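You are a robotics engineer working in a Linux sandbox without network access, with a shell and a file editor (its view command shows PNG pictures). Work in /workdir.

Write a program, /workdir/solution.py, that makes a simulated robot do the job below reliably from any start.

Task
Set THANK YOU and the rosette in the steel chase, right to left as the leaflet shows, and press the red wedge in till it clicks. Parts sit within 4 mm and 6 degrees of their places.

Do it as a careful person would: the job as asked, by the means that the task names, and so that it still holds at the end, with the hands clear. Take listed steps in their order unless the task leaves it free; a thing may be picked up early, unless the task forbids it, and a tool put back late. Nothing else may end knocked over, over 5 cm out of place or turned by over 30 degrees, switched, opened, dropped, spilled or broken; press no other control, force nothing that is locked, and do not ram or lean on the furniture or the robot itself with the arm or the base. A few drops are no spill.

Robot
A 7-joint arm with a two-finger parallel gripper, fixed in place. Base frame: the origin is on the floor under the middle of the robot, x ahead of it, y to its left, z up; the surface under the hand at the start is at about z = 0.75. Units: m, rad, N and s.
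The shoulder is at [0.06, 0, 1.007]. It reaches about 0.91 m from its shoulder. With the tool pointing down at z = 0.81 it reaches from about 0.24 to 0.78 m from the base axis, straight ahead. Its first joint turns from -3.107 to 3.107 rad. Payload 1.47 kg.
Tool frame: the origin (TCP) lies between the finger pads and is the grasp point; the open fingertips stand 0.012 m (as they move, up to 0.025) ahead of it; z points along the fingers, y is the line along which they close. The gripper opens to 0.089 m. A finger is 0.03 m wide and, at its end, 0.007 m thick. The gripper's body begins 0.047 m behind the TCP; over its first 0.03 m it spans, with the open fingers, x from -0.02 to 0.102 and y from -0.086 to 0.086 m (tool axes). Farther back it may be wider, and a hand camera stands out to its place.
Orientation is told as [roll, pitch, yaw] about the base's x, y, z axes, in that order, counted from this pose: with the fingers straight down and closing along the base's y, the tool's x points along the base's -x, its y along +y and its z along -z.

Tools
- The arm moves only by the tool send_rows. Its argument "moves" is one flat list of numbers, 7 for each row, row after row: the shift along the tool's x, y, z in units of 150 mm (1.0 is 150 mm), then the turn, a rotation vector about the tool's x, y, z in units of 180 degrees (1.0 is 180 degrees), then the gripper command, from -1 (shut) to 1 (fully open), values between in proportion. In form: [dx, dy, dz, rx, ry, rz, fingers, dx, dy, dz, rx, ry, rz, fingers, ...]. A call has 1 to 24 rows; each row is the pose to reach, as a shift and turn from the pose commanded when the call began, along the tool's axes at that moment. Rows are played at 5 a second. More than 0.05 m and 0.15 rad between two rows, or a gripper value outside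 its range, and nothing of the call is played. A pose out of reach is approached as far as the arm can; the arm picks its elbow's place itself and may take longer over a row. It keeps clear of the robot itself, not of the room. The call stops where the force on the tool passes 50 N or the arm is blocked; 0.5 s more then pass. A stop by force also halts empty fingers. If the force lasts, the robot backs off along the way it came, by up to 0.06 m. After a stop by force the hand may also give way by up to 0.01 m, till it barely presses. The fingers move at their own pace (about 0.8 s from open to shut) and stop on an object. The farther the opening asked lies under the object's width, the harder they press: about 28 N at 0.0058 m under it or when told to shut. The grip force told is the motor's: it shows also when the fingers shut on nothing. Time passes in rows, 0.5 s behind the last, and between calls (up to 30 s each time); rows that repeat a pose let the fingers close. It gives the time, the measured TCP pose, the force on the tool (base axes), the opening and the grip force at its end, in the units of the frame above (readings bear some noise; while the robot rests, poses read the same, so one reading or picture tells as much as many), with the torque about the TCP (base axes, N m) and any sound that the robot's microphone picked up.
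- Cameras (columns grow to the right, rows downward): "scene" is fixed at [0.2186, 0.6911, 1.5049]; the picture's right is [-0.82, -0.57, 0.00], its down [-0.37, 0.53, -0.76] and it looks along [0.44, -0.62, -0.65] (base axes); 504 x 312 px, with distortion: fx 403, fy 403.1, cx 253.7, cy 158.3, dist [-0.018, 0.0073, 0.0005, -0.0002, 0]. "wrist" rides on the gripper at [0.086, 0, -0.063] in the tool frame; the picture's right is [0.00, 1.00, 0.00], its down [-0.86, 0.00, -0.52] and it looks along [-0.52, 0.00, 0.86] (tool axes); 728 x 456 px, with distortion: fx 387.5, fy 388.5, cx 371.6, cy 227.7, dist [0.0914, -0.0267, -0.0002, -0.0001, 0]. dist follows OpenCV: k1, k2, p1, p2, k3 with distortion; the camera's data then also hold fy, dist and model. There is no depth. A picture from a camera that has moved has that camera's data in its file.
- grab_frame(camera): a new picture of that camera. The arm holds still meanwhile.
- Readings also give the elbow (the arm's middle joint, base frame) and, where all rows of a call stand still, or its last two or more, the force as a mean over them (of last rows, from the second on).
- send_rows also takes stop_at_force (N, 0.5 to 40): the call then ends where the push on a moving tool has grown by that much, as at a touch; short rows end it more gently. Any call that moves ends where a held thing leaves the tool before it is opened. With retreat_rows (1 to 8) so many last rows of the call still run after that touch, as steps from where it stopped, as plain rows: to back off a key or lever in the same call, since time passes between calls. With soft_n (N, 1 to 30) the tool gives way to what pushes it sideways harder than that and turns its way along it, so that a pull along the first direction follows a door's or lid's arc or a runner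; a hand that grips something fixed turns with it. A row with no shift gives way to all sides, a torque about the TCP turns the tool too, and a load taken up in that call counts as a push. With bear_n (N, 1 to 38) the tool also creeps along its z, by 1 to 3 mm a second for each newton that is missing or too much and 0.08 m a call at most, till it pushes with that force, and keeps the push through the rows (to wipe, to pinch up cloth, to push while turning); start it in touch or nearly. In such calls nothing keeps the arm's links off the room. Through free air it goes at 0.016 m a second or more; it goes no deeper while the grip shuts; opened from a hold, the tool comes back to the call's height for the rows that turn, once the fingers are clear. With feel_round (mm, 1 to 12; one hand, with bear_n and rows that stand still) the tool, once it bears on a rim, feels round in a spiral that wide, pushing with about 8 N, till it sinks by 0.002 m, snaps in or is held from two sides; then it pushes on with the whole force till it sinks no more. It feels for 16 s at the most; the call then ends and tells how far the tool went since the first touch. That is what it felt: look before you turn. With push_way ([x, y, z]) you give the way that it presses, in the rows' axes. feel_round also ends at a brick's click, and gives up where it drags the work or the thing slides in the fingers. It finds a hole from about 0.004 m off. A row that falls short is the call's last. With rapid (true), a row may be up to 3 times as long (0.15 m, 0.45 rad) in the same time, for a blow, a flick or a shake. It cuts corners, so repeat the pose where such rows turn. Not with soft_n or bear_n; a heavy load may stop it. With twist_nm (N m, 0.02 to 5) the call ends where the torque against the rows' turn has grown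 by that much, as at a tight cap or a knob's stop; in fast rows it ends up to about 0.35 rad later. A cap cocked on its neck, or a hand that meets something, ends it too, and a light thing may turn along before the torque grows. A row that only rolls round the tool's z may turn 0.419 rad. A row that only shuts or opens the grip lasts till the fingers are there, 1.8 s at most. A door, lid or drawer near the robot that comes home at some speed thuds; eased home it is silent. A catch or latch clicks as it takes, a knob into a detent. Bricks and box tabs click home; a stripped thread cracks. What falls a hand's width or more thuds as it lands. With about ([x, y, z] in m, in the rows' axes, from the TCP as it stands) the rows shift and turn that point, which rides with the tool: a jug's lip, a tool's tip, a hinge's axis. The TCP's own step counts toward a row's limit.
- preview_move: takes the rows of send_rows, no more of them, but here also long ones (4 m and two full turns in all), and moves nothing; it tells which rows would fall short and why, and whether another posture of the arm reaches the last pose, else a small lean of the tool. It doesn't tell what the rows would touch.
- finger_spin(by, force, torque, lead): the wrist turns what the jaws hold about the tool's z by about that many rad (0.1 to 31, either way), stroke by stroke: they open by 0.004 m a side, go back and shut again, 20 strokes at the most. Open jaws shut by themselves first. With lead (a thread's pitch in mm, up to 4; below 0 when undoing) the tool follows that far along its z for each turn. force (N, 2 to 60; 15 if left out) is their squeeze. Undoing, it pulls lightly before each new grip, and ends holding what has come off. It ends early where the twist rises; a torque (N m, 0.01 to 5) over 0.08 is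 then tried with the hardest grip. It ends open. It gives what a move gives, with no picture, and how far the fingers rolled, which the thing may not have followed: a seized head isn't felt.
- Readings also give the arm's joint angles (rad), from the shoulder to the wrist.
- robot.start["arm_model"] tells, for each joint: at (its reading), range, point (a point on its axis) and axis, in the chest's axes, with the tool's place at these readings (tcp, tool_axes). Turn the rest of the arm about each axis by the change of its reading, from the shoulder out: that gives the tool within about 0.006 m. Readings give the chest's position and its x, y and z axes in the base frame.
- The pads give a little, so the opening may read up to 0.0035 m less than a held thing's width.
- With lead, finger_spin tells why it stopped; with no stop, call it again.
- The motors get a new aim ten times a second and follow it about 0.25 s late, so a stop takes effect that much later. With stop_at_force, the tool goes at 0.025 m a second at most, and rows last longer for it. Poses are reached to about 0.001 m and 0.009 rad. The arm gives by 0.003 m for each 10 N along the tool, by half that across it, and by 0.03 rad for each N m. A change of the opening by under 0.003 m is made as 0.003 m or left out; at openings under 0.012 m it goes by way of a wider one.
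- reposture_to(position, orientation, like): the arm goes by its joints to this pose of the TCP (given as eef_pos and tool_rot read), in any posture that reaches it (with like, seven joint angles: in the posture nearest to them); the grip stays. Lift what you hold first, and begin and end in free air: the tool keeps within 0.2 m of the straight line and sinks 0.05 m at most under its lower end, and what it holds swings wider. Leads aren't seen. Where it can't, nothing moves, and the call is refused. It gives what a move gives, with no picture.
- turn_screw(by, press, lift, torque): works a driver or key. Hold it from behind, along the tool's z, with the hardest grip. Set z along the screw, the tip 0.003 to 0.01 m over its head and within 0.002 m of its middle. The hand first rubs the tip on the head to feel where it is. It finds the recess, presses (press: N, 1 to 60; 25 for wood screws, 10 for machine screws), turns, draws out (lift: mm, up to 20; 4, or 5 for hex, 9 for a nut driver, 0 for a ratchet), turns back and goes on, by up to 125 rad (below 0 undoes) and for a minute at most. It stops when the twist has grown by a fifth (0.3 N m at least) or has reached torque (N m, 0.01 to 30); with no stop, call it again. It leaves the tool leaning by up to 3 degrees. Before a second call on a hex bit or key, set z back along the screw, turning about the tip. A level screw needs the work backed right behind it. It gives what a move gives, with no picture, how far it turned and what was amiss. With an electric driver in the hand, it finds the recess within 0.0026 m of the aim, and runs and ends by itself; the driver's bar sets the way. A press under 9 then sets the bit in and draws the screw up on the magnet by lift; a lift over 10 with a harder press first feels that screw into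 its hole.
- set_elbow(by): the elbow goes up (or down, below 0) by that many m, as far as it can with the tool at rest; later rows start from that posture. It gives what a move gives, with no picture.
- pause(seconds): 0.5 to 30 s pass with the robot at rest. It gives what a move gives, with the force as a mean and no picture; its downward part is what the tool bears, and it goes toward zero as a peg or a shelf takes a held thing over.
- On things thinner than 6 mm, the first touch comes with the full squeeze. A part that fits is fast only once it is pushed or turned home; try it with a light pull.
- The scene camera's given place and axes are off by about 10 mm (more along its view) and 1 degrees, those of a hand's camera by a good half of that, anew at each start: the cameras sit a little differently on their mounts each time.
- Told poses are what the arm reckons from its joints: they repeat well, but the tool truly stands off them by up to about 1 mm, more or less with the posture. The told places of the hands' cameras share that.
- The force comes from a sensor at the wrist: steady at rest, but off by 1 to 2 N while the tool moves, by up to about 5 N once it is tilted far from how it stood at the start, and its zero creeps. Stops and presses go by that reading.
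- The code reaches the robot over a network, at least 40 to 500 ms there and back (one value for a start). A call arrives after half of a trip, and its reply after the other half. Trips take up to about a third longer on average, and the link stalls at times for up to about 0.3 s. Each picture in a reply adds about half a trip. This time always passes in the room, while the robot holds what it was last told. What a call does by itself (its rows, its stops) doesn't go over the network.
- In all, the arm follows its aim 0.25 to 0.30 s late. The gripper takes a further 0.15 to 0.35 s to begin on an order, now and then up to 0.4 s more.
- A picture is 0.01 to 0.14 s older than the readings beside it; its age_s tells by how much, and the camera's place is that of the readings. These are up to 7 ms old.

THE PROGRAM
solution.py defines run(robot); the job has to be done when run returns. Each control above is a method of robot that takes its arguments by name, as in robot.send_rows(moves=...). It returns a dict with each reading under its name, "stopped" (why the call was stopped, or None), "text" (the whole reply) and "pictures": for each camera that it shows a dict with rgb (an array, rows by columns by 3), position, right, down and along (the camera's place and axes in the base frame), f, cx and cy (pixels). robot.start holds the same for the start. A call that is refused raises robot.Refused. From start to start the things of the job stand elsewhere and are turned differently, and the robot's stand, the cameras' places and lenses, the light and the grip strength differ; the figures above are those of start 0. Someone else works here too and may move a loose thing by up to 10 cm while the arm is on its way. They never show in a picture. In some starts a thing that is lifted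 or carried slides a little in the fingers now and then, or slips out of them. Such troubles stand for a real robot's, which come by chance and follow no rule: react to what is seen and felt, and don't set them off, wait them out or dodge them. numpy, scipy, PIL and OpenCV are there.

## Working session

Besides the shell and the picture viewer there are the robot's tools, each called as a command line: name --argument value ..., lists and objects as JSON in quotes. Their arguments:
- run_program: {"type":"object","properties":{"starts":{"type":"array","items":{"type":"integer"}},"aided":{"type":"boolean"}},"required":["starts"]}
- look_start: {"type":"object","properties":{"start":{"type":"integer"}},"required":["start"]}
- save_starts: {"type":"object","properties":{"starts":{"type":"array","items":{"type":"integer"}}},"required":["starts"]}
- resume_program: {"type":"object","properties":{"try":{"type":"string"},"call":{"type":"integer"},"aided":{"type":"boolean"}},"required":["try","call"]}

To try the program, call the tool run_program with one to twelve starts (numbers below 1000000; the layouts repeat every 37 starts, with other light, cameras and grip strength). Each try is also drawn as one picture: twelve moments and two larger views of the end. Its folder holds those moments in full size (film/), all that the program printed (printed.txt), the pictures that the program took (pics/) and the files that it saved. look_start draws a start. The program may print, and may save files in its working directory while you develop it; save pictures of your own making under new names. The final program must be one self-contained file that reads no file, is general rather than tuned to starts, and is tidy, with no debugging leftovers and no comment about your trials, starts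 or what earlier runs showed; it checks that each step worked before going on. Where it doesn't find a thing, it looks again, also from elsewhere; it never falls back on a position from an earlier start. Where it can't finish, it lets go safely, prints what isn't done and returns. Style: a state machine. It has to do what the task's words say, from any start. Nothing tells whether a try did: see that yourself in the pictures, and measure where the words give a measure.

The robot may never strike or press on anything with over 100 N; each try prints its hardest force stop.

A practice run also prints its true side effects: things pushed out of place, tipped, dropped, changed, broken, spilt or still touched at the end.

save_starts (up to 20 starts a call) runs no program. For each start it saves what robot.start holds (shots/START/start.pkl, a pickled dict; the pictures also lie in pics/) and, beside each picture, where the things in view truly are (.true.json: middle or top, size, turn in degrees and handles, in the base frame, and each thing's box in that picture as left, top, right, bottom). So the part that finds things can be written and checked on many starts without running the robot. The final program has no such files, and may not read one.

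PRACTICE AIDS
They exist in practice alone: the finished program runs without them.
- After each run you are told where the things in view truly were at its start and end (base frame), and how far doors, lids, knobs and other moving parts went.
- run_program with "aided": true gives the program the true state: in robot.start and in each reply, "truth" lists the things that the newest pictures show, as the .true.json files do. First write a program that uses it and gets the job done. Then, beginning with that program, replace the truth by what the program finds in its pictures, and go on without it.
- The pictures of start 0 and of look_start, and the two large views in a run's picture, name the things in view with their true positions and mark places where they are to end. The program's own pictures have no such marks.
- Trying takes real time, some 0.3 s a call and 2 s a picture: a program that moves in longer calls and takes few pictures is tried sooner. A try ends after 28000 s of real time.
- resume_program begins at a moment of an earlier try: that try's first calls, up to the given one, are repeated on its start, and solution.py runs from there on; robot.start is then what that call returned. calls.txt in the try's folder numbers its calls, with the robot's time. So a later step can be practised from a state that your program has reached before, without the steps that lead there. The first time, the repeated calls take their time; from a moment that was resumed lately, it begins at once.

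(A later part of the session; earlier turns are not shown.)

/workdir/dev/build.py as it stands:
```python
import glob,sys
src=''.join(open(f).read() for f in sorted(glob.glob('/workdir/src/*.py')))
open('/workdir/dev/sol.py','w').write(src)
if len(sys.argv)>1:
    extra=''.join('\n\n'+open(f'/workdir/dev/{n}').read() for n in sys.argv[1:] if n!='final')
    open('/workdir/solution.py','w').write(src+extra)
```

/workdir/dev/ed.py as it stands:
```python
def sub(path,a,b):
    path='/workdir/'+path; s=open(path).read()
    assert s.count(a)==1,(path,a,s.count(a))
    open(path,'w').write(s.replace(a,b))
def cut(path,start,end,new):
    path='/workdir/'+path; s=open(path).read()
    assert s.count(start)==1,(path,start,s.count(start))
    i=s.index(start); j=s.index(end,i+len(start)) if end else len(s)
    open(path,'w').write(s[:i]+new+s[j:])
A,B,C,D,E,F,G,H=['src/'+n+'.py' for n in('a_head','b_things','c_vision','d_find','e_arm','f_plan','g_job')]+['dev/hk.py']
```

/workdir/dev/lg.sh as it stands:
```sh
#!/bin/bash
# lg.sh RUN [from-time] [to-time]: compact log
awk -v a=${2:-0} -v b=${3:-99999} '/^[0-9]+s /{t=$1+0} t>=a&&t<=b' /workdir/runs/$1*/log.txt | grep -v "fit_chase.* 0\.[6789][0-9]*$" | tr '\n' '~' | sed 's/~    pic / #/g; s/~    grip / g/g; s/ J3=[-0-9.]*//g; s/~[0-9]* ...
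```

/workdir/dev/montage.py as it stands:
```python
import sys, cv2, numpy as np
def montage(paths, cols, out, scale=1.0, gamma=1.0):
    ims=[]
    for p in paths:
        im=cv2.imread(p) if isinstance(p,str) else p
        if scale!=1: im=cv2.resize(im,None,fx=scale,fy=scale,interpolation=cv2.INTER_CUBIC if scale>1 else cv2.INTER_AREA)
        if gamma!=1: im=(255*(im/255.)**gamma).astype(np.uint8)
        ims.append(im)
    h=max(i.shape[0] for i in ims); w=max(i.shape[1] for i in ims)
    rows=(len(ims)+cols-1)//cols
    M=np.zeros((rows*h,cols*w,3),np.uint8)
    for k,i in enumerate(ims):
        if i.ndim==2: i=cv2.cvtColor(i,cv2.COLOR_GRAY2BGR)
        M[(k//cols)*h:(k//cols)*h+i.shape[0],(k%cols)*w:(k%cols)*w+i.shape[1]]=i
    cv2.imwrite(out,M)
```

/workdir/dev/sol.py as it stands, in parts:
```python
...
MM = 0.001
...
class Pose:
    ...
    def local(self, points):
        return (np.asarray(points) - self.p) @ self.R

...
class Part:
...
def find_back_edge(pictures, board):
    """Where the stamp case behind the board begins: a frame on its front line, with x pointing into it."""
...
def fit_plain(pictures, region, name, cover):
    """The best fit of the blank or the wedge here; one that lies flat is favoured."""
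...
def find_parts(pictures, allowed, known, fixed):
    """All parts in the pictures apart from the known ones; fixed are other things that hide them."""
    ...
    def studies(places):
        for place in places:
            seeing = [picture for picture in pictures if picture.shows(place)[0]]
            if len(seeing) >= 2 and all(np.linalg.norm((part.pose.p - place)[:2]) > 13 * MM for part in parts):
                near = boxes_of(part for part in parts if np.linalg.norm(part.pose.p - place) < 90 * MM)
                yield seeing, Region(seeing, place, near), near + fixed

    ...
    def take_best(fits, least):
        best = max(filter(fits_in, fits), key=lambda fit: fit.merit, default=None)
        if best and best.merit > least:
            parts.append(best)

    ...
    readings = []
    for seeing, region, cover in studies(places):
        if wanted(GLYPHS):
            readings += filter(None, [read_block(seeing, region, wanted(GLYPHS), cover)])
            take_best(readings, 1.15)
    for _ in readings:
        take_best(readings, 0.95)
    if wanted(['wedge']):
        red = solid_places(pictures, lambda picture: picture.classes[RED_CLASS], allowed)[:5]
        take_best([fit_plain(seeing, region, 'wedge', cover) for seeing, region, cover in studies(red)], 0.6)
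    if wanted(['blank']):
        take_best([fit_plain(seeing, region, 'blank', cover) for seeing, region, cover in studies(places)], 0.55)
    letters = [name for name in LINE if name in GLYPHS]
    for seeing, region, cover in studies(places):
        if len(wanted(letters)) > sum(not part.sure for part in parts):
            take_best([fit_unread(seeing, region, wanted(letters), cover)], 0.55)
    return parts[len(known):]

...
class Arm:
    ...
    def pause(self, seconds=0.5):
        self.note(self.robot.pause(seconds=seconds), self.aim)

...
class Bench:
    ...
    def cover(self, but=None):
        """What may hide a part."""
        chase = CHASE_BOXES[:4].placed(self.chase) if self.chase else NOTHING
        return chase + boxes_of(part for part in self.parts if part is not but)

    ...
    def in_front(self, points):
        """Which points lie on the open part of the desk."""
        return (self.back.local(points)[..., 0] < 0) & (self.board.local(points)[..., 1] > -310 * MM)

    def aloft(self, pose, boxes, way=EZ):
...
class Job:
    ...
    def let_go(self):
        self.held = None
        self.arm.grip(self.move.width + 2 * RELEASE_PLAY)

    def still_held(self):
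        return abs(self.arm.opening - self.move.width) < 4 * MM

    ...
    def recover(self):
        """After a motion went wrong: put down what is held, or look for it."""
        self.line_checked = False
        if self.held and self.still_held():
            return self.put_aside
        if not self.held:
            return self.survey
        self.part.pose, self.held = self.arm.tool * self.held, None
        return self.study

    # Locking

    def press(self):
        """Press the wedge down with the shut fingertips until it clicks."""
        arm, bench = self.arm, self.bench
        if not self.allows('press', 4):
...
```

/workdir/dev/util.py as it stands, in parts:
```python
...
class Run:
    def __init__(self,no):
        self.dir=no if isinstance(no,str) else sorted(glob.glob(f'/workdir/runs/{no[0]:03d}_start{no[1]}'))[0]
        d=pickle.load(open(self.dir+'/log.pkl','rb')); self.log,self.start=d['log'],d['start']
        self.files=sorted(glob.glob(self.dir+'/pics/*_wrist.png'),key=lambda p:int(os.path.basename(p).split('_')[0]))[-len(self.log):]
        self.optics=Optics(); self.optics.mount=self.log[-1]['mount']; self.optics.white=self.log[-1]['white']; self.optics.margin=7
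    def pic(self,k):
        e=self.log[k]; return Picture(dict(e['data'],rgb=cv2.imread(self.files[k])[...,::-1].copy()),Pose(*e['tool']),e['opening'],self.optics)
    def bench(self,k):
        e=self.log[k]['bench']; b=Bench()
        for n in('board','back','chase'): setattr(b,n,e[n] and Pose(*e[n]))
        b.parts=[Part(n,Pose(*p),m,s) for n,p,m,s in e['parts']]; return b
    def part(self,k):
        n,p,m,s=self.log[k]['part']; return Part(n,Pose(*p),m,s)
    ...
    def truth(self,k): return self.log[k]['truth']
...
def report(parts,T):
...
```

run_program --starts '[4,25,26,27,28,29,30,31,32,33,36]' --aided true

```text
start 4: the program ran to its end; ended at 508 s after 301 calls; force stops 0; side effects: none; picture: runs/021_start4/film.png
truly, at the start (base frame, m): steel chase middle [0.445, 0.086, 0.757], turned -76.0 degrees; letter t block middle [0.637, 0.05, 0.77], turned -90.0 degrees; letter h block middle [0.693, 0.102, 0.77], turned -90.0 degrees; letter a block middle [0.705, 0.19, 0.77], turned -179.0 degrees; letter n block middle [0.693, -0.002, 0.77], turned -90.0 degrees; letter k block middle [0.693, 0.05, 0.77], turned -90.0 degrees; blank space block middle [0.594, 0.169, 0.768], turned 161.0 degrees; letter y block middle [0.683, 0.245, 0.766], turned -12.0 degrees; letter o block middle [0.633, 0.232, 0.77], turned 127.0 degrees; letter u block middle [0.624, -0.026, 0.77], turned 75.0 degrees; rosette block middle [0.575, 0.063, 0.77], turned 141.0 degrees; locking wedge middle [0.581, -0.002, 0.776], turned -90.0 degrees; rocker blotter middle [0.53, -0.315, 0.778], turned -84.0 degrees; phrase stamp middle [0.63, -0.285, 0.794], turned -95.0 degrees; phrase stamp wheel middle [0.63, -0.289, 0.762], turned to 0.0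 degrees (shut 0.0, open 270.0); invoice middle [0.605, -0.125, 0.75], its own corners [[0.496, -0.057, 0.75], [0.504, -0.204, 0.75], [0.714, -0.194, 0.75], [0.706, -0.046, 0.75]], 100% lying open
truly, at the end (base frame, m): steel chase middle [0.445, 0.086, 0.757], turned -76.0 degrees; letter t block middle [0.47, -0.013, 0.766], turned -76.0 degrees; letter h block middle [0.466, 0.005, 0.766], turned -76.0 degrees; letter a block middle [0.461, 0.025, 0.766], turned -76.0 degrees; letter n block middle [0.455, 0.045, 0.766], turned 104.0 degrees; letter k block middle [0.45, 0.064, 0.766], turned -76.0 degrees; blank space block middle [0.447, 0.08, 0.764], turned -76.0 degrees; letter y block middle [0.443, 0.096, 0.766], turned -76.0 degrees; letter o block middle [0.437, 0.115, 0.766], turned 104.0 degrees; letter u block middle [0.433, 0.135, 0.766], turned -76.0 degrees; rosette block middle [0.427, 0.158, 0.766], turned 105.0 degrees; locking wedge middle [0.42, 0.183, 0.772], turned -76.0 degrees; letter r block middle [0.637, 0.154, 0.77], turned -90.0 degrees; letter s block middle [0.637, 0.102, 0.77], turned -90.0 degrees; type board middle [0.637, 0.102, 0.755], turned -90.0 degrees; letter e block middle [0.693, 0.154, 0.77], turned -90.0 degrees
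truly, parts that move: phrase stamp wheel turns from 0 (shut) to 270 (open) degrees: 0 at the start, 0 to 0 on the way, 0 at the end; red ink pad lid turns from 0 (shut) to 125 (open) degrees: -0 at the start, -0 to -0 on the way, -0 at the end
t=508 pics=66 cpu=48 survey=1 pick=11 align=11 insert=11 check_set=11 slid=2 study=3 press=1 heard snap=1 ALL SET

start 25: the program ran to its end; ended at 711 s after 342 calls; force stops 0; side effects: none; picture: runs/021_start25/film.png
truly, at the start (base frame, m): steel chase middle [0.471, 0.114, 0.757], turned 82.0 degrees; letter t block middle [0.637, -0.05, 0.77], turned -90.0 degrees; letter h block middle [0.693, 0.002, 0.77], turned -90.0 degrees; letter a block middle [0.701, 0.092, 0.77], turned 179.0 degrees; letter n block middle [0.693, -0.102, 0.77], turned -90.0 degrees; letter k block middle [0.693, -0.05, 0.77], turned -90.0 degrees; blank space block middle [0.581, -0.053, 0.768], turned 126.0 degrees; letter y block middle [0.677, 0.163, 0.76], turned 75.0 degrees; letter o block middle [0.637, 0.106, 0.77], turned -90.0 degrees; letter u block middle [0.627, -0.144, 0.766], turned -48.0 degrees; rosette block middle [0.574, 0.031, 0.77], turned -39.0 degrees; locking wedge middle [0.581, -0.102, 0.776], turned -90.0 degrees; phrase stamp middle [0.63, -0.385, 0.794], turned -95.0 degrees; rocker blotter middle [0.53, -0.415, 0.778], turned -84.0 degrees; invoice middle [0.605, -0.225, 0.75], its own corners [[0.496, -0.157, 0.75], [0.504, -0.305, 0.75], [0.714, -0.294, 0.75], [0.706, -0.146, 0.75]], 100% lying open; phrase stamp wheel middle [0.63, -0.389, 0.762], turned to 0.0 degrees (shut 0.0, open 270.0)
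truly, at the end (base frame, m): steel chase middle [0.471, 0.114, 0.757], turned 82.0 degrees; letter t block middle [0.486, 0.215, 0.766], turned 82.0 degrees; letter h block middle [0.483, 0.196, 0.766], turned 82.0 degrees; letter a block middle [0.48, 0.176, 0.766], turned 82.0 degrees; letter n block middle [0.477, 0.156, 0.766], turned -98.0 degrees; letter k block middle [0.475, 0.136, 0.766], turned 82.0 degrees; blank space block middle [0.472, 0.12, 0.764], turned 82.0 degrees; letter y block middle [0.47, 0.104, 0.766], turned 82.0 degrees; letter o block middle [0.467, 0.084, 0.766], turned 82.0 degrees; letter u block middle [0.465, 0.063, 0.766], turned 82.0 degrees; rosette block middle [0.461, 0.039, 0.766], turned 82.0 degrees; locking wedge middle [0.458, 0.014, 0.772], turned 83.0 degrees; letter r block middle [0.637, 0.054, 0.77], turned -90.0 degrees; letter s block middle [0.637, 0.002, 0.77], turned -90.0 degrees; type board middle [0.637, 0.002, 0.755], turned -90.0 degrees; letter e block middle [0.693, 0.054, 0.77], turned -90.0 degrees
truly, parts that move: phrase stamp wheel turns from 0 (shut) to 270 (open) degrees: 0 at the start, 0 to 0 on the way, 0 at the end; red ink pad lid turns from 0 (shut) to 125 (open) degrees: -0 at the start, -0 to -0 on the way, -0 at the end
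t=711 pics=71 cpu=61 survey=1 pick=13 align=11 insert=11 check_set=11 study=4 park=2 elbow=4 press=1 heard snap=1 ALL SET

start 26: the program ran to its end; ended at 611 s after 336 calls; force stops 0; side effects: none; picture: runs/021_start26/film.png
truly, at the start (base frame, m): steel chase middle [0.511, -0.01, 0.757], turned 72.0 degrees; letter t block middle [0.687, -0.05, 0.77], turned -90.0 degrees; letter h block middle [0.749, -0.015, 0.77], turned -167.0 degrees; letter a block middle [0.743, 0.106, 0.77], turned -90.0 degrees; letter n block middle [0.743, -0.102, 0.77], turned -90.0 degrees; letter k block middle [0.738, -0.063, 0.77], turned -9.0 degrees; blank space block middle [0.632, -0.037, 0.768], turned -178.0 degrees; letter y block middle [0.633, 0.042, 0.77], turned -26.0 degrees; letter o block middle [0.687, 0.106, 0.77], turned -90.0 degrees; letter u block middle [0.687, -0.102, 0.77], turned -90.0 degrees; rosette block middle [0.655, 0.151, 0.766], turned -137.0 degrees; locking wedge middle [0.629, -0.129, 0.768], turned -77.0 degrees; invoice middle [0.655, -0.225, 0.75], its own corners [[0.546, -0.157, 0.75], [0.554, -0.305, 0.75], [0.764, -0.294, 0.75], [0.756, -0.146, 0.75]], 100% lying open; rocker blotter middle [0.58, -0.415, 0.778], turned -84.0 degrees; phrase stamp middle [0.68, -0.385, 0.794], turned -95.0 degrees; phrase stamp wheel middle [0.68, -0.389, 0.762], turned to 0.0 degrees (shut 0.0, open 270.0)
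truly, at the end (base frame, m): steel chase middle [0.511, -0.01, 0.757], turned 72.0 degrees; letter t block middle [0.543, 0.087, 0.766], turned 72.0 degrees; letter h block middle [0.537, 0.069, 0.766], turned 72.0 degrees; letter a block middle [0.53, 0.049, 0.766], turned 72.0 degrees; letter n block middle [0.524, 0.029, 0.766], turned -108.0 degrees; letter k block middle [0.518, 0.01, 0.766], turned 72.0 degrees; blank space block middle [0.513, -0.005, 0.764], turned 72.0 degrees; letter y block middle [0.507, -0.02, 0.766], turned 72.0 degrees; letter o block middle [0.501, -0.04, 0.766], turned 72.0 degrees; letter u block middle [0.494, -0.059, 0.766], turned 72.0 degrees; rosette block middle [0.488, -0.082, 0.766], turned 72.0 degrees; locking wedge middle [0.48, -0.106, 0.772], turned 72.0 degrees; letter s block middle [0.687, 0.002, 0.77], turned -90.0 degrees; type board middle [0.687, 0.002, 0.755], turned -90.0 degrees; letter r block middle [0.687, 0.054, 0.77], turned -90.0 degrees; invoice middle [0.655, -0.225, 0.75], its own corners [[0.546, -0.157, 0.75], [0.554, -0.305, 0.75], [0.764, -0.294, 0.75], [0.756, -0.146, 0.75]], 100% lying open
truly, parts that move: phrase stamp wheel turns from 0 (shut) to 270 (open) degrees: 0 at the start, 0 to 0 on the way, 0 at the end; red ink pad lid turns from 0 (shut) to 125 (open) degrees: -0 at the start, -0 to -0 on the way, -0 at the end
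t=611 pics=72 cpu=54 survey=1 pick=13 align=11 insert=12 check_set=11 study=4 park=1 elbow=1 press=1 heard snap=1 ALL SET

start 27: the program ran to its end; ended at 775 s after 416 calls; force stops 0; side effects: none; picture: runs/021_start27/film.png
truly, at the start (base frame, m): steel chase middle [0.471, 0.046, 0.757], turned -88.0 degrees; letter t block middle [0.589, -0.054, 0.77], turned -37.0 degrees; letter h block middle [0.688, 0.038, 0.77], turned 4.0 degrees; letter a block middle [0.693, 0.156, 0.77], turned -90.0 degrees; letter n block middle [0.693, -0.095, 0.766], turned -30.0 degrees; letter k block middle [0.693, 0.0, 0.77], turned -90.0 degrees; blank space block middle [0.59, 0.061, 0.768], turned 76.0 degrees; letter y block middle [0.582, 0.178, 0.77], turned 111.0 degrees; letter o block middle [0.637, 0.156, 0.77], turned -90.0 degrees; letter u block middle [0.637, -0.052, 0.77], turned -90.0 degrees; rosette block middle [0.581, 0.104, 0.77], turned -90.0 degrees; locking wedge middle [0.582, 0.015, 0.768], turned 161.0 degrees; letter r block middle [0.637, 0.104, 0.77], turned -90.0 degrees; letter s block middle [0.637, 0.052, 0.77], turned -90.0 degrees; type board middle [0.637, 0.052, 0.755], turned -90.0 degrees; letter e block middle [0.693, 0.104, 0.77], turned -90.0 degrees
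truly, at the end (base frame, m): steel chase middle [0.471, 0.046, 0.757], turned -88.0 degrees; letter t block middle [0.474, -0.055, 0.766], turned -88.0 degrees; letter h block middle [0.473, -0.036, 0.766], turned -88.0 degrees; letter a block middle [0.473, -0.016, 0.766], turned -89.0 degrees; letter n block middle [0.472, 0.005, 0.766], turned 91.0 degrees; letter k block middle [0.472, 0.025, 0.766], turned -89.0 degrees; blank space block middle [0.471, 0.041, 0.764], turned 92.0 degrees; letter y block middle [0.47, 0.057, 0.766], turned -88.0 degrees; letter o block middle [0.471, 0.077, 0.766], turned 92.0 degrees; letter u block middle [0.47, 0.098, 0.766], turned -88.0 degrees; rosette block middle [0.469, 0.122, 0.766], turned -88.0 degrees; locking wedge middle [0.468, 0.147, 0.772], turned 92.0 degrees; letter r block middle [0.637, 0.104, 0.77], turned -90.0 degrees; letter s block middle [0.637, 0.052, 0.77], turned -90.0 degrees; type board middle [0.637, 0.052, 0.755], turned -90.0 degrees; letter e block middle [0.693, 0.104, 0.77], turned -90.0 degrees
truly, parts that move: red ink pad lid turns from 0 (shut) to 125 (open) degrees: -0 at the start, -0 to -0 on the way, -0 at the end; phrase stamp wheel turns from 0 (shut) to 270 (open) degrees: 0 at the start, 0 to 0 on the way, 0 at the end; pre-inked stamp top slides from 0 (shut) to 8 (open) mm: -0 at the start, -0 to -0 on the way, -0 at the end
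t=776 pics=88 cpu=122 survey=1 elbow=4 pick=17 align=12 insert=11 check_set=11 study=6 slid=1 exc=2 recover=2 park=5 press=1 heard snap=1 ALL SET

start 28: the program ran to its end; ended at 524 s after 289 calls; force stops 0; side effects: none; picture: runs/021_start28/film.png
truly, at the start (base frame, m): steel chase middle [0.511, 0.021, 0.757], turned -93.0 degrees; letter t block middle [0.674, -0.112, 0.77], turned -171.0 degrees; letter h block middle [0.743, 0.002, 0.77], turned -90.0 degrees; letter a block middle [0.743, 0.106, 0.77], turned -90.0 degrees; letter n block middle [0.727, -0.145, 0.762], turned -179.0 degrees; letter k block middle [0.743, -0.05, 0.77], turned -90.0 degrees; blank space block middle [0.627, 0.146, 0.764], turned -154.0 degrees; letter y block middle [0.631, 0.106, 0.77], turned -90.0 degrees; letter o block middle [0.636, 0.056, 0.77], turned -118.0 degrees; letter u block middle [0.688, 0.102, 0.77], turned -132.0 degrees; rosette block middle [0.629, -0.037, 0.77], turned 105.0 degrees; locking wedge middle [0.631, -0.102, 0.776], turned -90.0 degrees; invoice middle [0.655, -0.225, 0.75], its own corners [[0.546, -0.157, 0.75], [0.554, -0.305, 0.75], [0.764, -0.294, 0.75], [0.756, -0.146, 0.75]], 100% lying open; phrase stamp middle [0.68, -0.385, 0.794], turned -95.0 degrees; rocker blotter middle [0.58, -0.415, 0.778], turned -84.0 degrees; phrase stamp wheel middle [0.68, -0.389, 0.762], turned to 0.0 degrees (shut 0.0, open 270.0)
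truly, at the end (base frame, m): steel chase middle [0.511, 0.021, 0.757], turned -93.0 degrees; letter t block middle [0.506, -0.081, 0.766], turned -93.0 degrees; letter h block middle [0.507, -0.062, 0.766], turned -93.0 degrees; letter a block middle [0.508, -0.042, 0.766], turned -93.0 degrees; letter n block middle [0.509, -0.021, 0.766], turned -93.0 degrees; letter k block middle [0.51, -0.001, 0.766], turned -93.0 degrees; blank space block middle [0.51, 0.015, 0.764], turned -93.0 degrees; letter y block middle [0.511, 0.031, 0.766], turned -93.0 degrees; letter o block middle [0.513, 0.051, 0.766], turned 87.0 degrees; letter u block middle [0.514, 0.072, 0.766], turned -93.0 degrees; rosette block middle [0.515, 0.096, 0.766], turned 87.0 degrees; locking wedge middle [0.516, 0.121, 0.772], turned 87.0 degrees; letter r block middle [0.687, 0.054, 0.77], turned -90.0 degrees; letter s block middle [0.687, 0.002, 0.77], turned -90.0 degrees; type board middle [0.687, 0.002, 0.755], turned -90.0 degrees; letter e block middle [0.743, 0.054, 0.77], turned -90.0 degrees
truly, parts that move: phrase stamp wheel turns from 0 (shut) to 270 (open) degrees: 0 at the start, 0 to 0 on the way, 0 at the end; red ink pad lid turns from 0 (shut) to 125 (open) degrees: -0 at the start, -0 to -0 on the way, -0 at the end
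t=524 pics=63 cpu=49 survey=1 pick=11 align=11 insert=11 check_set=11 slid=1 study=2 press=1 heard snap=1 ALL SET

start 29: the program ran to its end; ended at 547 s after 318 calls; force stops 0; side effects: none; picture: runs/021_start29/film.png
truly, at the start (base frame, m): steel chase middle [0.444, -0.03, 0.757], turned 122.0 degrees; letter t block middle [0.571, -0.135, 0.77], turned 144.0 degrees; letter h block middle [0.693, -0.048, 0.77], turned -90.0 degrees; letter a block middle [0.693, 0.056, 0.77], turned -90.0 degrees; letter n block middle [0.712, -0.167, 0.772], turned 142.0 degrees; letter k block middle [0.693, -0.1, 0.77], turned -90.0 degrees; blank space block middle [0.59, -0.091, 0.768], turned 104.0 degrees; letter y block middle [0.581, 0.056, 0.77], turned -90.0 degrees; letter o block middle [0.607, 0.105, 0.762], turned -148.0 degrees; letter u block middle [0.637, -0.152, 0.77], turned -90.0 degrees; rosette block middle [0.581, 0.004, 0.77], turned -90.0 degrees; locking wedge middle [0.57, -0.176, 0.768], turned -101.0 degrees; invoice middle [0.605, -0.275, 0.75], its own corners [[0.496, -0.207, 0.75], [0.504, -0.354, 0.75], [0.714, -0.343, 0.75], [0.706, -0.196, 0.75]], 100% lying open; phrase stamp middle [0.63, -0.435, 0.794], turned -95.0 degrees; rocker blotter middle [0.53, -0.465, 0.778], turned -84.0 degrees; letter s block middle [0.637, -0.048, 0.77], turned -90.0 degrees
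truly, at the end (base frame, m): steel chase middle [0.444, -0.03, 0.757], turned 122.0 degrees; letter t block middle [0.39, 0.057, 0.766], turned 122.0 degrees; letter h block middle [0.4, 0.041, 0.766], turned 122.0 degrees; letter a block middle [0.411, 0.023, 0.766], turned 122.0 degrees; letter n block middle [0.422, 0.006, 0.766], turned 122.0 degrees; letter k block middle [0.432, -0.011, 0.766], turned 122.0 degrees; blank space block middle [0.441, -0.025, 0.764], turned -58.0 degrees; letter y block middle [0.45, -0.038, 0.766], turned 122.0 degrees; letter o block middle [0.46, -0.056, 0.766], turned -58.0 degrees; letter u block middle [0.471, -0.073, 0.766], turned 122.0 degrees; rosette block middle [0.483, -0.093, 0.766], turned 122.0 degrees; locking wedge middle [0.497, -0.116, 0.772], turned -58.0 degrees; letter s block middle [0.637, -0.048, 0.77], turned -90.0 degrees; type board middle [0.637, -0.048, 0.755], turned -90.0 degrees; letter r block middle [0.637, 0.004, 0.77], turned -90.0 degrees; letter e block middle [0.693, 0.004, 0.77], turned -90.0 degrees
truly, parts that move: red ink pad lid turns from 0 (shut) to 125 (open) degrees: -0 at the start, -0 to -0 on the way, -0 at the end; phrase stamp wheel turns from 0 (shut) to 270 (open) degrees: 0 at the start, 0 to 0 on the way, 0 at the end
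t=547 pics=68 cpu=53 survey=1 elbow=1 pick=12 align=11 insert=12 check_set=11 study=3 park=1 press=1 heard snap=1 ALL SET

start 30: the program ran to its end; ended at 708 s after 338 calls; force stops 0; side effects: none; picture: runs/021_start30/film.png
truly, at the start (base frame, m): steel chase middle [0.449, 0.039, 0.757], turned -80.0 degrees; letter t block middle [0.571, -0.017, 0.77], turned 49.0 degrees; letter h block middle [0.693, 0.052, 0.77], turned -90.0 degrees; letter a block middle [0.693, 0.156, 0.77], turned -90.0 degrees; letter n block middle [0.693, -0.052, 0.77], turned -90.0 degrees; letter k block middle [0.693, 0.0, 0.77], turned -90.0 degrees; blank space block middle [0.587, 0.025, 0.768], turned 25.0 degrees; letter y block middle [0.581, 0.156, 0.77], turned -90.0 degrees; letter o block middle [0.633, 0.201, 0.765], turned -26.0 degrees; letter u block middle [0.637, -0.052, 0.77], turned -90.0 degrees; rosette block middle [0.65, -0.099, 0.765], turned 111.0 degrees; locking wedge middle [0.595, -0.093, 0.764], turned -90.0 degrees; stamped sheet middle [0.672, 0.31, 0.75], its own corners [[0.524, 0.416, 0.75], [0.523, 0.206, 0.75], [0.82, 0.204, 0.75], [0.821, 0.414, 0.75]], 100% lying open; letter r block middle [0.637, 0.104, 0.77], turned -90.0 degrees
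truly, at the end (base frame, m): steel chase middle [0.449, 0.039, 0.757], turned -80.0 degrees; letter t block middle [0.466, -0.062, 0.766], turned -80.0 degrees; letter h block middle [0.462, -0.043, 0.766], turned -80.0 degrees; letter a block middle [0.459, -0.023, 0.766], turned -80.0 degrees; letter n block middle [0.455, -0.003, 0.766], turned 100.0 degrees; letter k block middle [0.452, 0.017, 0.766], turned -80.0 degrees; blank space block middle [0.45, 0.033, 0.764], turned -80.0 degrees; letter y block middle [0.447, 0.049, 0.766], turned -81.0 degrees; letter o block middle [0.444, 0.07, 0.766], turned -80.0 degrees; letter u block middle [0.439, 0.09, 0.766], turned -80.0 degrees; rosette block middle [0.436, 0.113, 0.766], turned 100.0 degrees; locking wedge middle [0.431, 0.138, 0.772], turned -80.0 degrees; letter r block middle [0.637, 0.104, 0.77], turned -90.0 degrees; letter s block middle [0.637, 0.052, 0.77], turned -90.0 degrees; type board middle [0.637, 0.052, 0.755], turned -90.0 degrees; letter e block middle [0.693, 0.104, 0.77], turned -90.0 degrees
truly, parts that move: red ink pad lid turns from 0 (shut) to 125 (open) degrees: -0 at the start, -0 to -0 on the way, -0 at the end; pre-inked stamp top slides from 0 (shut) to 8 (open) mm: -0 at the start, -0 to -0 on the way, -0 at the end; phrase stamp wheel turns from 0 (shut) to 270 (open) degrees: 0 at the start, 0 to 0 on the way, 0 at the end
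t=708 pics=71 cpu=52 survey=1 pick=13 align=11 insert=11 check_set=11 study=4 park=2 elbow=1 press=1 heard snap=1 ALL SET

start 31: the program ran to its end; ended at 699 s after 324 calls; force stops 0; side effects: none; picture: runs/021_start31/film.png
truly, at the start (base frame, m): steel chase middle [0.501, 0.074, 0.757], turned -72.0 degrees; letter t block middle [0.625, 0.059, 0.77], turned 96.0 degrees; letter h block middle [0.749, 0.062, 0.77], turned -89.0 degrees; letter a block middle [0.748, 0.166, 0.77], turned -89.0 degrees; letter n block middle [0.751, -0.042, 0.77], turned -89.0 degrees; letter k block middle [0.75, 0.01, 0.77], turned -89.0 degrees; blank space block middle [0.717, -0.081, 0.764], turned 175.0 degrees; letter y block middle [0.626, 0.185, 0.77], turned 94.0 degrees; letter o block middle [0.678, 0.184, 0.77], turned -167.0 degrees; letter u block middle [0.695, -0.043, 0.77], turned -89.0 degrees; rosette block middle [0.637, 0.112, 0.77], turned -89.0 degrees; locking wedge middle [0.648, 0.007, 0.768], turned 113.0 degrees
truly, at the end (base frame, m): steel chase middle [0.501, 0.074, 0.757], turned -72.0 degrees; letter t block middle [0.533, -0.023, 0.766], turned -72.0 degrees; letter h block middle [0.527, -0.005, 0.766], turned -72.0 degrees; letter a block middle [0.521, 0.015, 0.766], turned -72.0 degrees; letter n block middle [0.514, 0.034, 0.766], turned 108.0 degrees; letter k block middle [0.508, 0.053, 0.766], turned -72.0 degrees; blank space block middle [0.503, 0.068, 0.764], turned 108.0 degrees; letter y block middle [0.498, 0.084, 0.766], turned -72.0 degrees; letter o block middle [0.491, 0.103, 0.766], turned 108.0 degrees; letter u block middle [0.484, 0.122, 0.766], turned -72.0 degrees; rosette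 block middle [0.477, 0.146, 0.766], turned 108.0 degrees; locking wedge middle [0.469, 0.17, 0.772], turned -72.0 degrees; letter r block middle [0.693, 0.113, 0.77], turned -89.0 degrees; letter s block middle [0.693, 0.061, 0.77], turned -89.0 degrees; type board middle [0.693, 0.061, 0.755], turned -89.0 degrees; letter e block middle [0.749, 0.114, 0.77], turned -89.0 degrees
truly, parts that move: red ink pad lid turns from 0 (shut) to 125 (open) degrees: -0 at the start, -0 to -0 on the way, -0 at the end; phrase stamp wheel turns from 0 (shut) to 270 (open) degrees: 0 at the start, 0 to 0 on the way, 0 at the end
t=699 pics=65 cpu=51 survey=1 elbow=1 pick=12 align=11 insert=12 check_set=11 slid=2 study=2 park=1 press=1 heard snap=1 ALL SET

start 32: the program ran to its end; ended at 826 s after 403 calls; force stops 0; side effects: none; picture: runs/021_start32/film.png
truly, at the start (base frame, m): steel chase middle [0.46, 0.145, 0.757], turned -99.0 degrees; letter t block middle [0.646, 0.116, 0.77], turned 56.0 degrees; letter h block middle [0.693, 0.152, 0.77], turned -90.0 degrees; letter a block middle [0.693, 0.256, 0.77], turned -90.0 degrees; letter n block middle [0.707, -0.013, 0.76], turned 10.0 degrees; letter k block middle [0.693, 0.1, 0.77], turned -90.0 degrees; blank space block middle [0.568, 0.125, 0.768], turned -144.0 degrees; letter y block middle [0.613, 0.302, 0.762], turned -17.0 degrees; letter o block middle [0.637, 0.256, 0.77], turned -90.0 degrees; letter u block middle [0.637, 0.021, 0.77], turned -145.0 degrees; rosette block middle [0.581, 0.204, 0.77], turned -90.0 degrees; locking wedge middle [0.593, 0.007, 0.764], turned -100.0 degrees; rocker blotter middle [0.53, -0.265, 0.778], turned -84.0 degrees; phrase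 stamp middle [0.63, -0.235, 0.794], turned -95.0 degrees; invoice middle [0.602, -0.077, 0.75], its own corners [[0.493, -0.009, 0.75], [0.502, -0.157, 0.75], [0.712, -0.144, 0.75], [0.703, 0.004, 0.75]], 100% lying open; phrase stamp wheel middle [0.63, -0.239, 0.762], turned to 0.0 degrees (shut 0.0, open 270.0)
truly, at the end (base frame, m): steel chase middle [0.46, 0.145, 0.757], turned -99.0 degrees; letter t block middle [0.444, 0.044, 0.766], turned -99.0 degrees; letter h block middle [0.448, 0.063, 0.766], turned -99.0 degrees; letter a block middle [0.451, 0.084, 0.766], turned -99.0 degrees; letter n block middle [0.454, 0.104, 0.766], turned 81.0 degrees; letter k block middle [0.458, 0.124, 0.766], turned -99.0 degrees; blank space block middle [0.46, 0.14, 0.764], turned -99.0 degrees; letter y block middle [0.463, 0.155, 0.766], turned -99.0 degrees; letter o block middle [0.465, 0.176, 0.766], turned -99.0 degrees; letter u block middle [0.468, 0.197, 0.766], turned -99.0 degrees; rosette block middle [0.472, 0.22, 0.766], turned -99.0 degrees; locking wedge middle [0.476, 0.244, 0.772], turned 81.0 degrees; letter r block middle [0.637, 0.204, 0.77], turned -90.0 degrees; letter s block middle [0.637, 0.152, 0.77], turned -90.0 degrees; type board middle [0.637, 0.152, 0.755], turned -90.0 degrees; letter e block middle [0.693, 0.204, 0.77], turned -90.0 degrees
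truly, parts that move: phrase stamp wheel turns from 0 (shut) to 270 (open) degrees: 0 at the start, 0 to 0 on the way, 0 at the end; red ink pad lid turns from 0 (shut) to 125 (open) degrees: -0 at the start, -0 to -0 on the way, -0 at the end; blue ink pad lid turns from 0 (shut) to 125 (open) degrees: -0 at the start, -0 to -0 on the way, -0 at the end
t=826 pics=88 cpu=82 survey=2 elbow=1 pick=16 align=12 insert=11 check_set=11 study=5 park=4 exc=1 recover=1 press=1 heard snap=1 ALL SET

start 33: the program ran to its end; ended at 858 s after 424 calls; force stops 0; side effects: none; picture: runs/021_start33/film.png
truly, at the start (base frame, m): steel chase middle [0.479, 0.063, 0.757], turned -98.0 degrees; letter t block middle [0.581, 0.061, 0.77], turned 170.0 degrees; letter h block middle [0.693, 0.052, 0.77], turned -90.0 degrees; letter a block middle [0.692, 0.139, 0.77], turned 115.0 degrees; letter n block middle [0.693, -0.052, 0.77], turned -90.0 degrees; letter k block middle [0.69, 0.018, 0.77], turned -86.0 degrees; blank space block middle [0.611, 0.208, 0.756], turned -93.0 degrees; letter y block middle [0.581, 0.156, 0.77], turned -90.0 degrees; letter o block middle [0.592, 0.119, 0.77], turned 99.0 degrees; letter u block middle [0.58, 0.009, 0.77], turned 2.0 degrees; rosette block middle [0.653, 0.2, 0.765], turned -78.0 degrees; locking wedge middle [0.581, -0.052, 0.776], turned -90.0 degrees; rocker blotter middle [0.53, -0.365, 0.778], turned -84.0 degrees; phrase stamp middle [0.63, -0.335, 0.794], turned -95.0 degrees; invoice middle [0.605, -0.175, 0.75], its own corners [[0.496, -0.107, 0.75], [0.504, -0.254, 0.75], [0.714, -0.244, 0.75], [0.706, -0.096, 0.75]], 100% lying open; phrase stamp wheel middle [0.63, -0.339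, 0.762], turned to 0.0 degrees (shut 0.0, open 270.0)
truly, at the end (base frame, m): steel chase middle [0.479, 0.063, 0.757], turned -98.0 degrees; letter t block middle [0.465, -0.038, 0.766], turned -98.0 degrees; letter h block middle [0.468, -0.019, 0.766], turned -98.0 degrees; letter a block middle [0.471, 0.001, 0.766], turned -98.0 degrees; letter n block middle [0.474, 0.021, 0.766], turned 82.0 degrees; letter k block middle [0.476, 0.042, 0.766], turned -98.0 degrees; blank space block middle [0.478, 0.057, 0.764], turned -98.0 degrees; letter y block middle [0.481, 0.073, 0.766], turned -98.0 degrees; letter o block middle [0.484, 0.094, 0.766], turned 82.0 degrees; letter u block middle [0.487, 0.114, 0.766], turned -98.0 degrees; rosette block middle [0.49, 0.138, 0.766], turned -98.0 degrees; locking wedge middle [0.494, 0.163, 0.772], turned -98.0 degrees; letter r block middle [0.637, 0.104, 0.77], turned -90.0 degrees; letter s block middle [0.637, 0.052, 0.77], turned -90.0 degrees; type board middle [0.637, 0.052, 0.755], turned -90.0 degrees; letter e block middle [0.693, 0.104, 0.77], turned -90.0 degrees
truly, parts that move: phrase stamp wheel turns from 0 (shut) to 270 (open) degrees: 0 at the start, 0 to 0 on the way, 0 at the end; red ink pad lid turns from 0 (shut) to 125 (open) degrees: -0 at the start, -0 to -0 on the way, -0 at the end
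t=858 pics=94 cpu=110 survey=2 pick=16 align=13 exc=4 recover=4 study=7 insert=12 park=3 check_set=11 press=1 heard snap=1 ALL SET

start 36: the program ran to its end; ended at 963 s after 475 calls; force stops 0; side effects: none; picture: runs/021_start36/film.png
truly, at the start (base frame, m): steel chase middle [0.45, 0.01, 0.757], turned -89.0 degrees; letter t block middle [0.639, 0.009, 0.77], turned -91.0 degrees; letter h block middle [0.707, 0.043, 0.77], turned -103.0 degrees; letter a block middle [0.699, 0.181, 0.77], turned 175.0 degrees; letter n block middle [0.697, -0.087, 0.765], turned -144.0 degrees; letter k block middle [0.695, 0.009, 0.77], turned -91.0 degrees; blank space block middle [0.584, -0.038, 0.768], turned 137.0 degrees; letter y block middle [0.586, 0.052, 0.77], turned 79.0 degrees; letter o block middle [0.627, 0.181, 0.77], turned -178.0 degrees; letter u block middle [0.615, -0.095, 0.762], turned -23.0 degrees; rosette block middle [0.585, 0.114, 0.77], turned -91.0 degrees; locking wedge middle [0.593, 0.005, 0.768], turned -174.0 degrees; letter s block middle [0.64, 0.061, 0.77], turned -91.0 degrees; letter r block middle [0.641, 0.113, 0.77], turned -91.0 degrees; type board middle [0.64, 0.061, 0.755], turned -91.0 degrees; letter e block middle [0.697, 0.113, 0.77], turned -91.0 degrees
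truly, at the end (base frame, m): steel chase middle [0.45, 0.01, 0.757], turned -89.0 degrees; letter t block middle [0.451, -0.092, 0.766], turned -89.0 degrees; letter h block middle [0.451, -0.073, 0.766], turned -89.0 degrees; letter a block middle [0.451, -0.053, 0.766], turned -89.0 degrees; letter n block middle [0.451, -0.032, 0.766], turned -89.0 degrees; letter k block middle [0.45, -0.012, 0.766], turned -89.0 degrees; blank space block middle [0.45, 0.003, 0.764], turned -89.0 degrees; letter y block middle [0.45, 0.019, 0.766], turned -89.0 degrees; letter o block middle [0.45, 0.04, 0.766], turned 91.0 degrees; letter u block middle [0.45, 0.06, 0.766], turned -89.0 degrees; rosette block middle [0.449, 0.084, 0.766], turned 90.0 degrees; locking wedge middle [0.449, 0.11, 0.772], turned -88.0 degrees; letter s block middle [0.64, 0.061, 0.77], turned -91.0 degrees; letter r block middle [0.641, 0.113, 0.77], turned -91.0 degrees; type board middle [0.64, 0.061, 0.755], turned -91.0 degrees; letter e block middle [0.697, 0.113, 0.77], turned -91.0 degrees
truly, parts that move: red ink pad lid turns from 0 (shut) to 125 (open) degrees: -0 at the start, -0 to -0 on the way, -0 at the end; phrase stamp wheel turns from 0 (shut) to 270 (open) degrees: 0 at the start, 0 to 0 on the way, 0 at the end; blue ink pad lid turns from 0 (shut) to 125 (open) degrees: -0 at the start, -0 to -0 on the way, -0 at the end
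t=962 pics=124 cpu=134 survey=5 elbow=3 pick=15 align=11 insert=11 check_set=11 study=9 park=3 press=1 heard snap=1 ALL SET
```

```bash
cd /workdir; for s in 32 33 36; do echo "== $s"; dev/lg.sh 021_start$s | grep -v -E "^ [A-Za-z]+ m[01]\.[0-9]+ .* t[012] y[-0-9]+ \[true [A-Za-z]+ d[012]\.[0-9] t[01] y[-0-9]+\]$" | grep -B5 -A3 -E "EXC|SHORT|[0-9]s survey [A-Za-z]|REPOST" | grep -v "^--" | cut -c1-175; done | head -150
```

```text
== 32
 move K m1.24 @693.5 100.6 769.5 t0 y-90 [true K d0.9 t0 y-90] sets cost 2.6 w 24/33 pitch -0>-0 tip 7.5 0.0 1.0
322s pick K #30
 fit_again K m0.89 @693.4 100.3 769.5 t0 y-89 [true K d0.7 t0 y-90] 0.3 -0.1 0.0 / 0.0 0.0 0.9 g0.0 -> 24.1
333s align K
 STOP row 6: the held thing left the tool heard None at 617.8 132.6 851.3 F 0.0 0.3 -0.4 w 0.0
 EXC Snag  [('align', 1717), ('travel', 1489)]
336s recover K
336s study K #31 #32 #33
349s check_line K #34 #35
 fit_in_line rosette m0.79 @472.3 220.9 765.4 t1 y-98 [true rosette d1.1 t0 y-99] -0.3 -0.2 -0.2 / 0.0 0.7 0.4
589s check_line rosette #63 #64
600s study wedge #65 #66 #67
 wedge m0.65 @771.5 -58.6 763.1 t97 y-164 [true wedge d189.5 t93 y-90]
 cpu 3
618s survey wedge #68 #69 #70 #71 #72 #73 #74 #75 #76
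 wedge m1.06 @594.0 8.3 763.7 t93 y90 [true wedge d0.5 t93 y-90]
 chase 460.9 145.5 750.0 -98.8 [0.46, 0.145, 0.757] -99.0 back 122.1 0.0 0.0
 cpu 12
== 33
 move T m1.22 @581.1 60.3 769.6 t1 y171 [true T d0.8 t0 y170] sets cost 2.1 w 24/33 pitch 0>0 tip 0.0 0.0 1.0
48s pick T #9
 fit_again T m0.84 @580.9 60.3 769.6 t1 y171 [true T d0.8 t0 y170] 0.2 0.1 -0.0 / 0.0 -0.0 0.8 g0.0 -> 24.0
88s align T
 STOP row 5: the held thing left the tool heard None at 570.7 48.9 842.1 F 0.3 -0.2 0.0 w 0.0
 EXC Snag  [('align', 1717), ('travel', 1489)]
91s recover T
91s study T #10 #11 #12
104s check_line T #13 #14
 fit_again T m0.90 @577.0 55.5 769.2 t0 y160 [true T d0.9 t0 y160] 0.2 -0.2 0.0 / -0.0 -0.0 0.1 g0.0 -> 24.0
134s align T #16
 fit_held T m1.09 @466.4 -33.3 816.0 t1 y-98 [true T d1.1 t0 y-98] 0.1 -0.1 -0.2 / -0.0 -0.6 0.0
146s insert T
 STOP row 4: the held thing left the tool heard None at 467.2 -33.3 810.4 F -4.1 0.4 8.4 w 0.0
 EXC Snag  [('insert', 1745)]
149s recover T
149s study T
 STOP row 2: the held thing left the tool heard None at 467.3 -33.9 826.0 F 0.0 -0.1 0.0 w 0.0
 EXC Snag  [('study', 1619), ('rise', 1475)]
150s recover T
150s survey T #17 #18 #19 #20 #21 #22 #23 #24 #25
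 rosette m1.18 @653.3 199.3 765.3 t18 y-78 [true rosette d0.8 t19 y-78]
 T m1.12 @466.8 -32.6 769.4 t60 y-100 [true T d0.9 t60 y-98]
 blank m1.04 @610.7 206.8 756.5 t90 y72 [true blank d1.3 t89 y-93]
 cpu 17
509s pick blank #54
 fit_again blank m0.96 @611.2 207.0 756.2 t90 y-93 [true blank d1.1 t89 y-93] 0.0 -0.2 -0.4 / -0.2 -0.0 0.0 g0.0 -> 19.5
545s park blank
 STOP row 16: the held thing left the tool heard None at 483.5 260.9 836.5 F 0.2 -1.1 -0.3 w 0.0
 EXC Snag  [('park', 1679), ('travel', 1489)]
550s recover blank
550s study blank #55 #56 #57
568s check_line blank #58 #59
== 36
 fit_in_line rosette m0.79 @449.2 83.5 765.2 t2 y-89 [true rosette d1.0 t0 y90] 1.3 -0.4 -0.4 / -0.2 1.6 0.2
507s check_line rosette #63 #64
519s study wedge #65 #66 #67
 wedge m0.63 @771.3 -159.3 764.5 t94 y12 [true wedge d243.2 t92 y-175]
 cpu 4
535s survey wedge #68 #69 #70 #71 #72 #73 #74 #75 #76
 rosette m0.79 @449.6 83.7 765.2 t3 y-90 [true rosette d1.0 t0 y90]
 wedge m0.66 @771.4 -158.9 764.9 t96 y15 [true wedge d243.0 t92 y-175]
 chase 450.3 8.8 750.0 -89.3 [0.45, 0.01, 0.757] -89.0 back 121.1 0.0 0.0
 cpu 11
584s study wedge #77 #78 #79
 wedge m0.64 @771.7 -159.5 762.3 t99 y20 [true wedge d243.7 t92 y-175]
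 cpu 4
608s survey wedge #80 #81 #82 #83 #84 #85 #86 #87 #88
 wedge m0.71 @772.1 -159.9 762.2 t100 y20 [true wedge d244.3 t92 y-175]
 chase 450.5 8.8 750.0 -89.2 [0.45, 0.01, 0.757] -89.0 back 121.5 0.0 0.0
 cpu 12
658s study wedge #89 #90 #91
 wedge m0.65 @771.5 -159.4 762.4 t99 y-160 [true wedge d243.5 t92 y-175]
 cpu 4
683s survey wedge #92 #93 #94 #95 #96 #97 #98 #99 #100
 wedge m0.67 @771.5 -158.9 764.6 t97 y16 [true wedge d243.0 t92 y-175]
 chase 450.4 8.7 750.0 -89.3 [0.45, 0.01, 0.757] -89.0 back 121.1 0.1 0.0
 cpu 12
732s study wedge #101 #102 #103
 wedge m0.64 @771.5 -159.4 762.5 t97 y-162 [true wedge d243.5 t92 y-175]
 cpu 4
 cpu 3
756s survey wedge #104 #105 #106 #107 #108 #109 #110 #111 #112
 wedge m0.98 @591.6 4.6 767.6 t90 y19 [true wedge d0.7 t92 y-175]
 chase 450.2 9.1 750.0 -89.3 [0.45, 0.01, 0.757] -89.0 back 121.1 0.0 0.0
 cpu 11
```

```bash
cd /workdir/dev; cat > e6.py <<'EOF'
from ed import *
sub(F,"""        return (self.back.local(points)[..., 0] < 0) & (self.board.local(points)[..., 1] > -310 * MM)
""","""        ahead, aside = np.moveaxis(self.back.local(points)[..., :2] / MM, -1, 0)
        return (ahead < np.where(aside < -135, -20, 0)) & (aside > -310)
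""")
sub(D,"""allowed)[:5]
        take_best([fit_plain(seeing, region, 'wedge', cover) for seeing, region, cover in studies(red)], 0.6)""",
"""allowed)[:8]
        take_best([fit_plain(seeing, region, 'wedge', cover) for seeing, region, cover in studies(red)], 0.74)""")
sub(G,"""        if self.held and self.still_held():
            return self.put_aside
        if not self.held:
            return self.survey
        self.part.pose, self.held = self.arm.tool * self.held, None
        return self.study
""","""        if not self.held:
            return self.survey
        self.arm.pause(1)
        if self.arm.opening > 6 * MM:
            self.move.width = self.arm.opening
            return self.put_aside
        self.part.pose = self.arm.tool * self.held
        self.let_go()
        return self.study
""")
EOF
python3 e6.py; python3 build.py
cat > t21.py <<'EOF'
# replay the first survey of each run
from util import *
import glob,sys
from multiprocessing import Pool
def one(d):
    try: R=Run(d); b=R.bench(9)
    except Exception as e: return ''
    P=[R.pic(k) for k in range(9)]; b.parts=[]; b.back=find_back_edge(P[:7],b.board); t=time.time()
    b.parts=find_parts(P,b.in_front,[],b.cover())
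    return d[-11:]+f' {time.time()-t:.0f}s '+report(b.parts,R.truth(8))
with Pool(2) as p:
    for o in p.imap(one,[d for a in sys.argv[1:] for d in sorted(glob.glob('/workdir/runs/'+a))]): print(o,flush=True)
EOF
OMP_NUM_THREADS=1 python3 t21.py '021*' '020*' '019*'
```

```text
021_start25 31s blank:m1.05 d1.1 t0/0 y0 | Y?:m1.31 d1.1 t90/90 | U:m1.24 d1.4 t18/18 y-0 | wedge:m0.99 d1.2 t0/0 y-0
021_start26 25s blank:m1.06 d1.0 t0/0 y-0 | rosette:m1.19 d1.0 t14/14 y-0 | wedge:m1.10 d0.7 t90/90
021_start27 22s N:m1.21 d1.2 t25/25 y0 | blank:m1.05 d1.3 t0/0 y0 | wedge:m0.98 d0.9 t90/90
021_start28 23s blank:m1.10 d1.2 t22/21 y-1 | wedge:m0.96 d1.1 t0/0 y-0
021_start29 26s N:m1.21 d2.0 t9/9 y0 | blank:m1.03 d1.5 t0/0 y0 | wedge:m0.96 d0.9 t90/90
021_start30 23s blank:m1.05 d0.7 t0/0 y0 | O:m1.25 d0.8 t21/21 y-0 | rosette:m1.21 d0.5 t17/17 y-0 | wedge:m1.09 d0.4 t99/99
021_start31 25s blank:m1.07 d1.0 t31/32 y0 | wedge:m1.01 d0.8 t90/90
021_start32 32s N?:m1.33 d1.5 t89/90 | blank:m1.05 d0.7 t0/0 y-0 | wedge:m1.11 d1.1 t90/90
021_start33 22s blank:m1.01 d1.4 t90/89 | rosette:m1.20 d0.9 t18/19 y0 | wedge:m0.94 d1.0 t0/0 y-0
021_start36 27s N:m1.22 d0.9 t17/16 y-0 | blank:m0.97 d1.2 t0/0 y0 | U?:m1.29 d0.6 t89/89 | wedge:m1.01 d0.4 t95/95
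/021_start4 20s blank:m1.03 d0.4 t0/0 y1 | Y:m1.22 d1.3 t30/31 y-0 | wedge:m0.98 d0.6 t0/0 y0
020_start11 25s T:m1.23 d1.0 t22/22 y1 | A:m1.20 d0.4 t26/26 y0 | blank:m1.07 d0.8 t90/89 | wedge:m1.05 d0.8 t102/101
020_start14 22s blank:m1.05 d1.7 t0/0 y-1 | wedge:m1.03 d1.4 t74/74
020_start15 29s T:m1.21 d1.5 t23/23 y-1 | A?:m0.97 d0.8 t94/90 | blank:m1.03 d1.4 t0/0 y-0 | wedge:m0.88 d1.5 t0/0 y0
020_start16 29s blank:m1.04 d1.2 t0/0 y-0 | Y?:m1.32 d1.3 t88/90 | O:m1.24 d1.5 t27/27 y-0 | wedge:m1.09 d0.8 t90/90
020_start17 30s N?:m1.29 d0.9 t90/90 | blank:m1.00 d1.1 t0/0 y-0 | rosette:m1.20 d1.4 t26/26 y0 | wedge:m1.10 d0.8 t90/90
020_start18 23s T:m1.23 d1.2 t23/23 y-1 | blank:m1.11 d1.2 t0/0 y-1 | wedge:m1.05 d1.7 t90/90
020_start20 28s blank:m1.02 d0.4 t0/0 y-0 | U?:m1.10 d0.8 t90/90 | wedge:m1.06 d0.4 t90/88
020_start21 29s blank:m1.01 d0.6 t0/0 y-0 | rosette?:m1.20 d0.9 t91/90 | wedge:m0.97 d0.8 t70/71
020_start22 30s blank:m0.94 d2.0 t0/0 y-1 | Y?:m1.21 d2.1 t89/90 | wedge:m1.01 d1.6 t90/90
020_start23 21s T:m1.24 d1.0 t11/11 y-1 | blank:m1.08 d0.5 t0/0 y0 | wedge:m1.01 d0.6 t87/91
/020_start3 20s blank:m1.03 d1.0 t0/0 y0 | wedge:m0.94 d1.7 t0/0 y-0

019_start10 28s blank:m1.06 d1.0 t27/27 y0 | Y?:m1.29 d0.8 t89/89 | wedge:m1.06 d0.9 t90/90
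019_start11 24s T:m1.23 d0.9 t22/22 y1 | A:m1.19 d0.3 t27/26 y1 | blank:m1.08 d0.8 t90/89 | wedge:m1.06 d1.0 t102/101
019_start12 27s blank:m1.02 d1.3 t0/0 y0 | wedge:m1.02 d1.4 t60/59
019_start13 27s blank:m1.07 d0.4 t0/0 y-0 | O?:m1.26 d0.5 t90/90 | wedge:m0.93 d0.3 t0/0 y-0
/019_start6 23s blank:m0.98 d2.1 t90/90 | wedge:m1.04 d1.6 t90/88
/019_start7 26s blank:m0.87 d1.4 t90/90 | Y?:m1.27 d1.2 t89/89 | wedge:m0.94 d1.1 t0/0 y-1
/019_start8 21s blank:m0.98 d1.3 t0/0 y0 | U:m1.22 d2.0 t31/30 y-0 | wedge:m1.02 d2.0 t90/90
/019_start9 22s blank:m1.04 d1.4 t0/0 y0 | U:m1.21 d0.9 t19/20 y1 | wedge:m0.99 d1.8 t90/90
```

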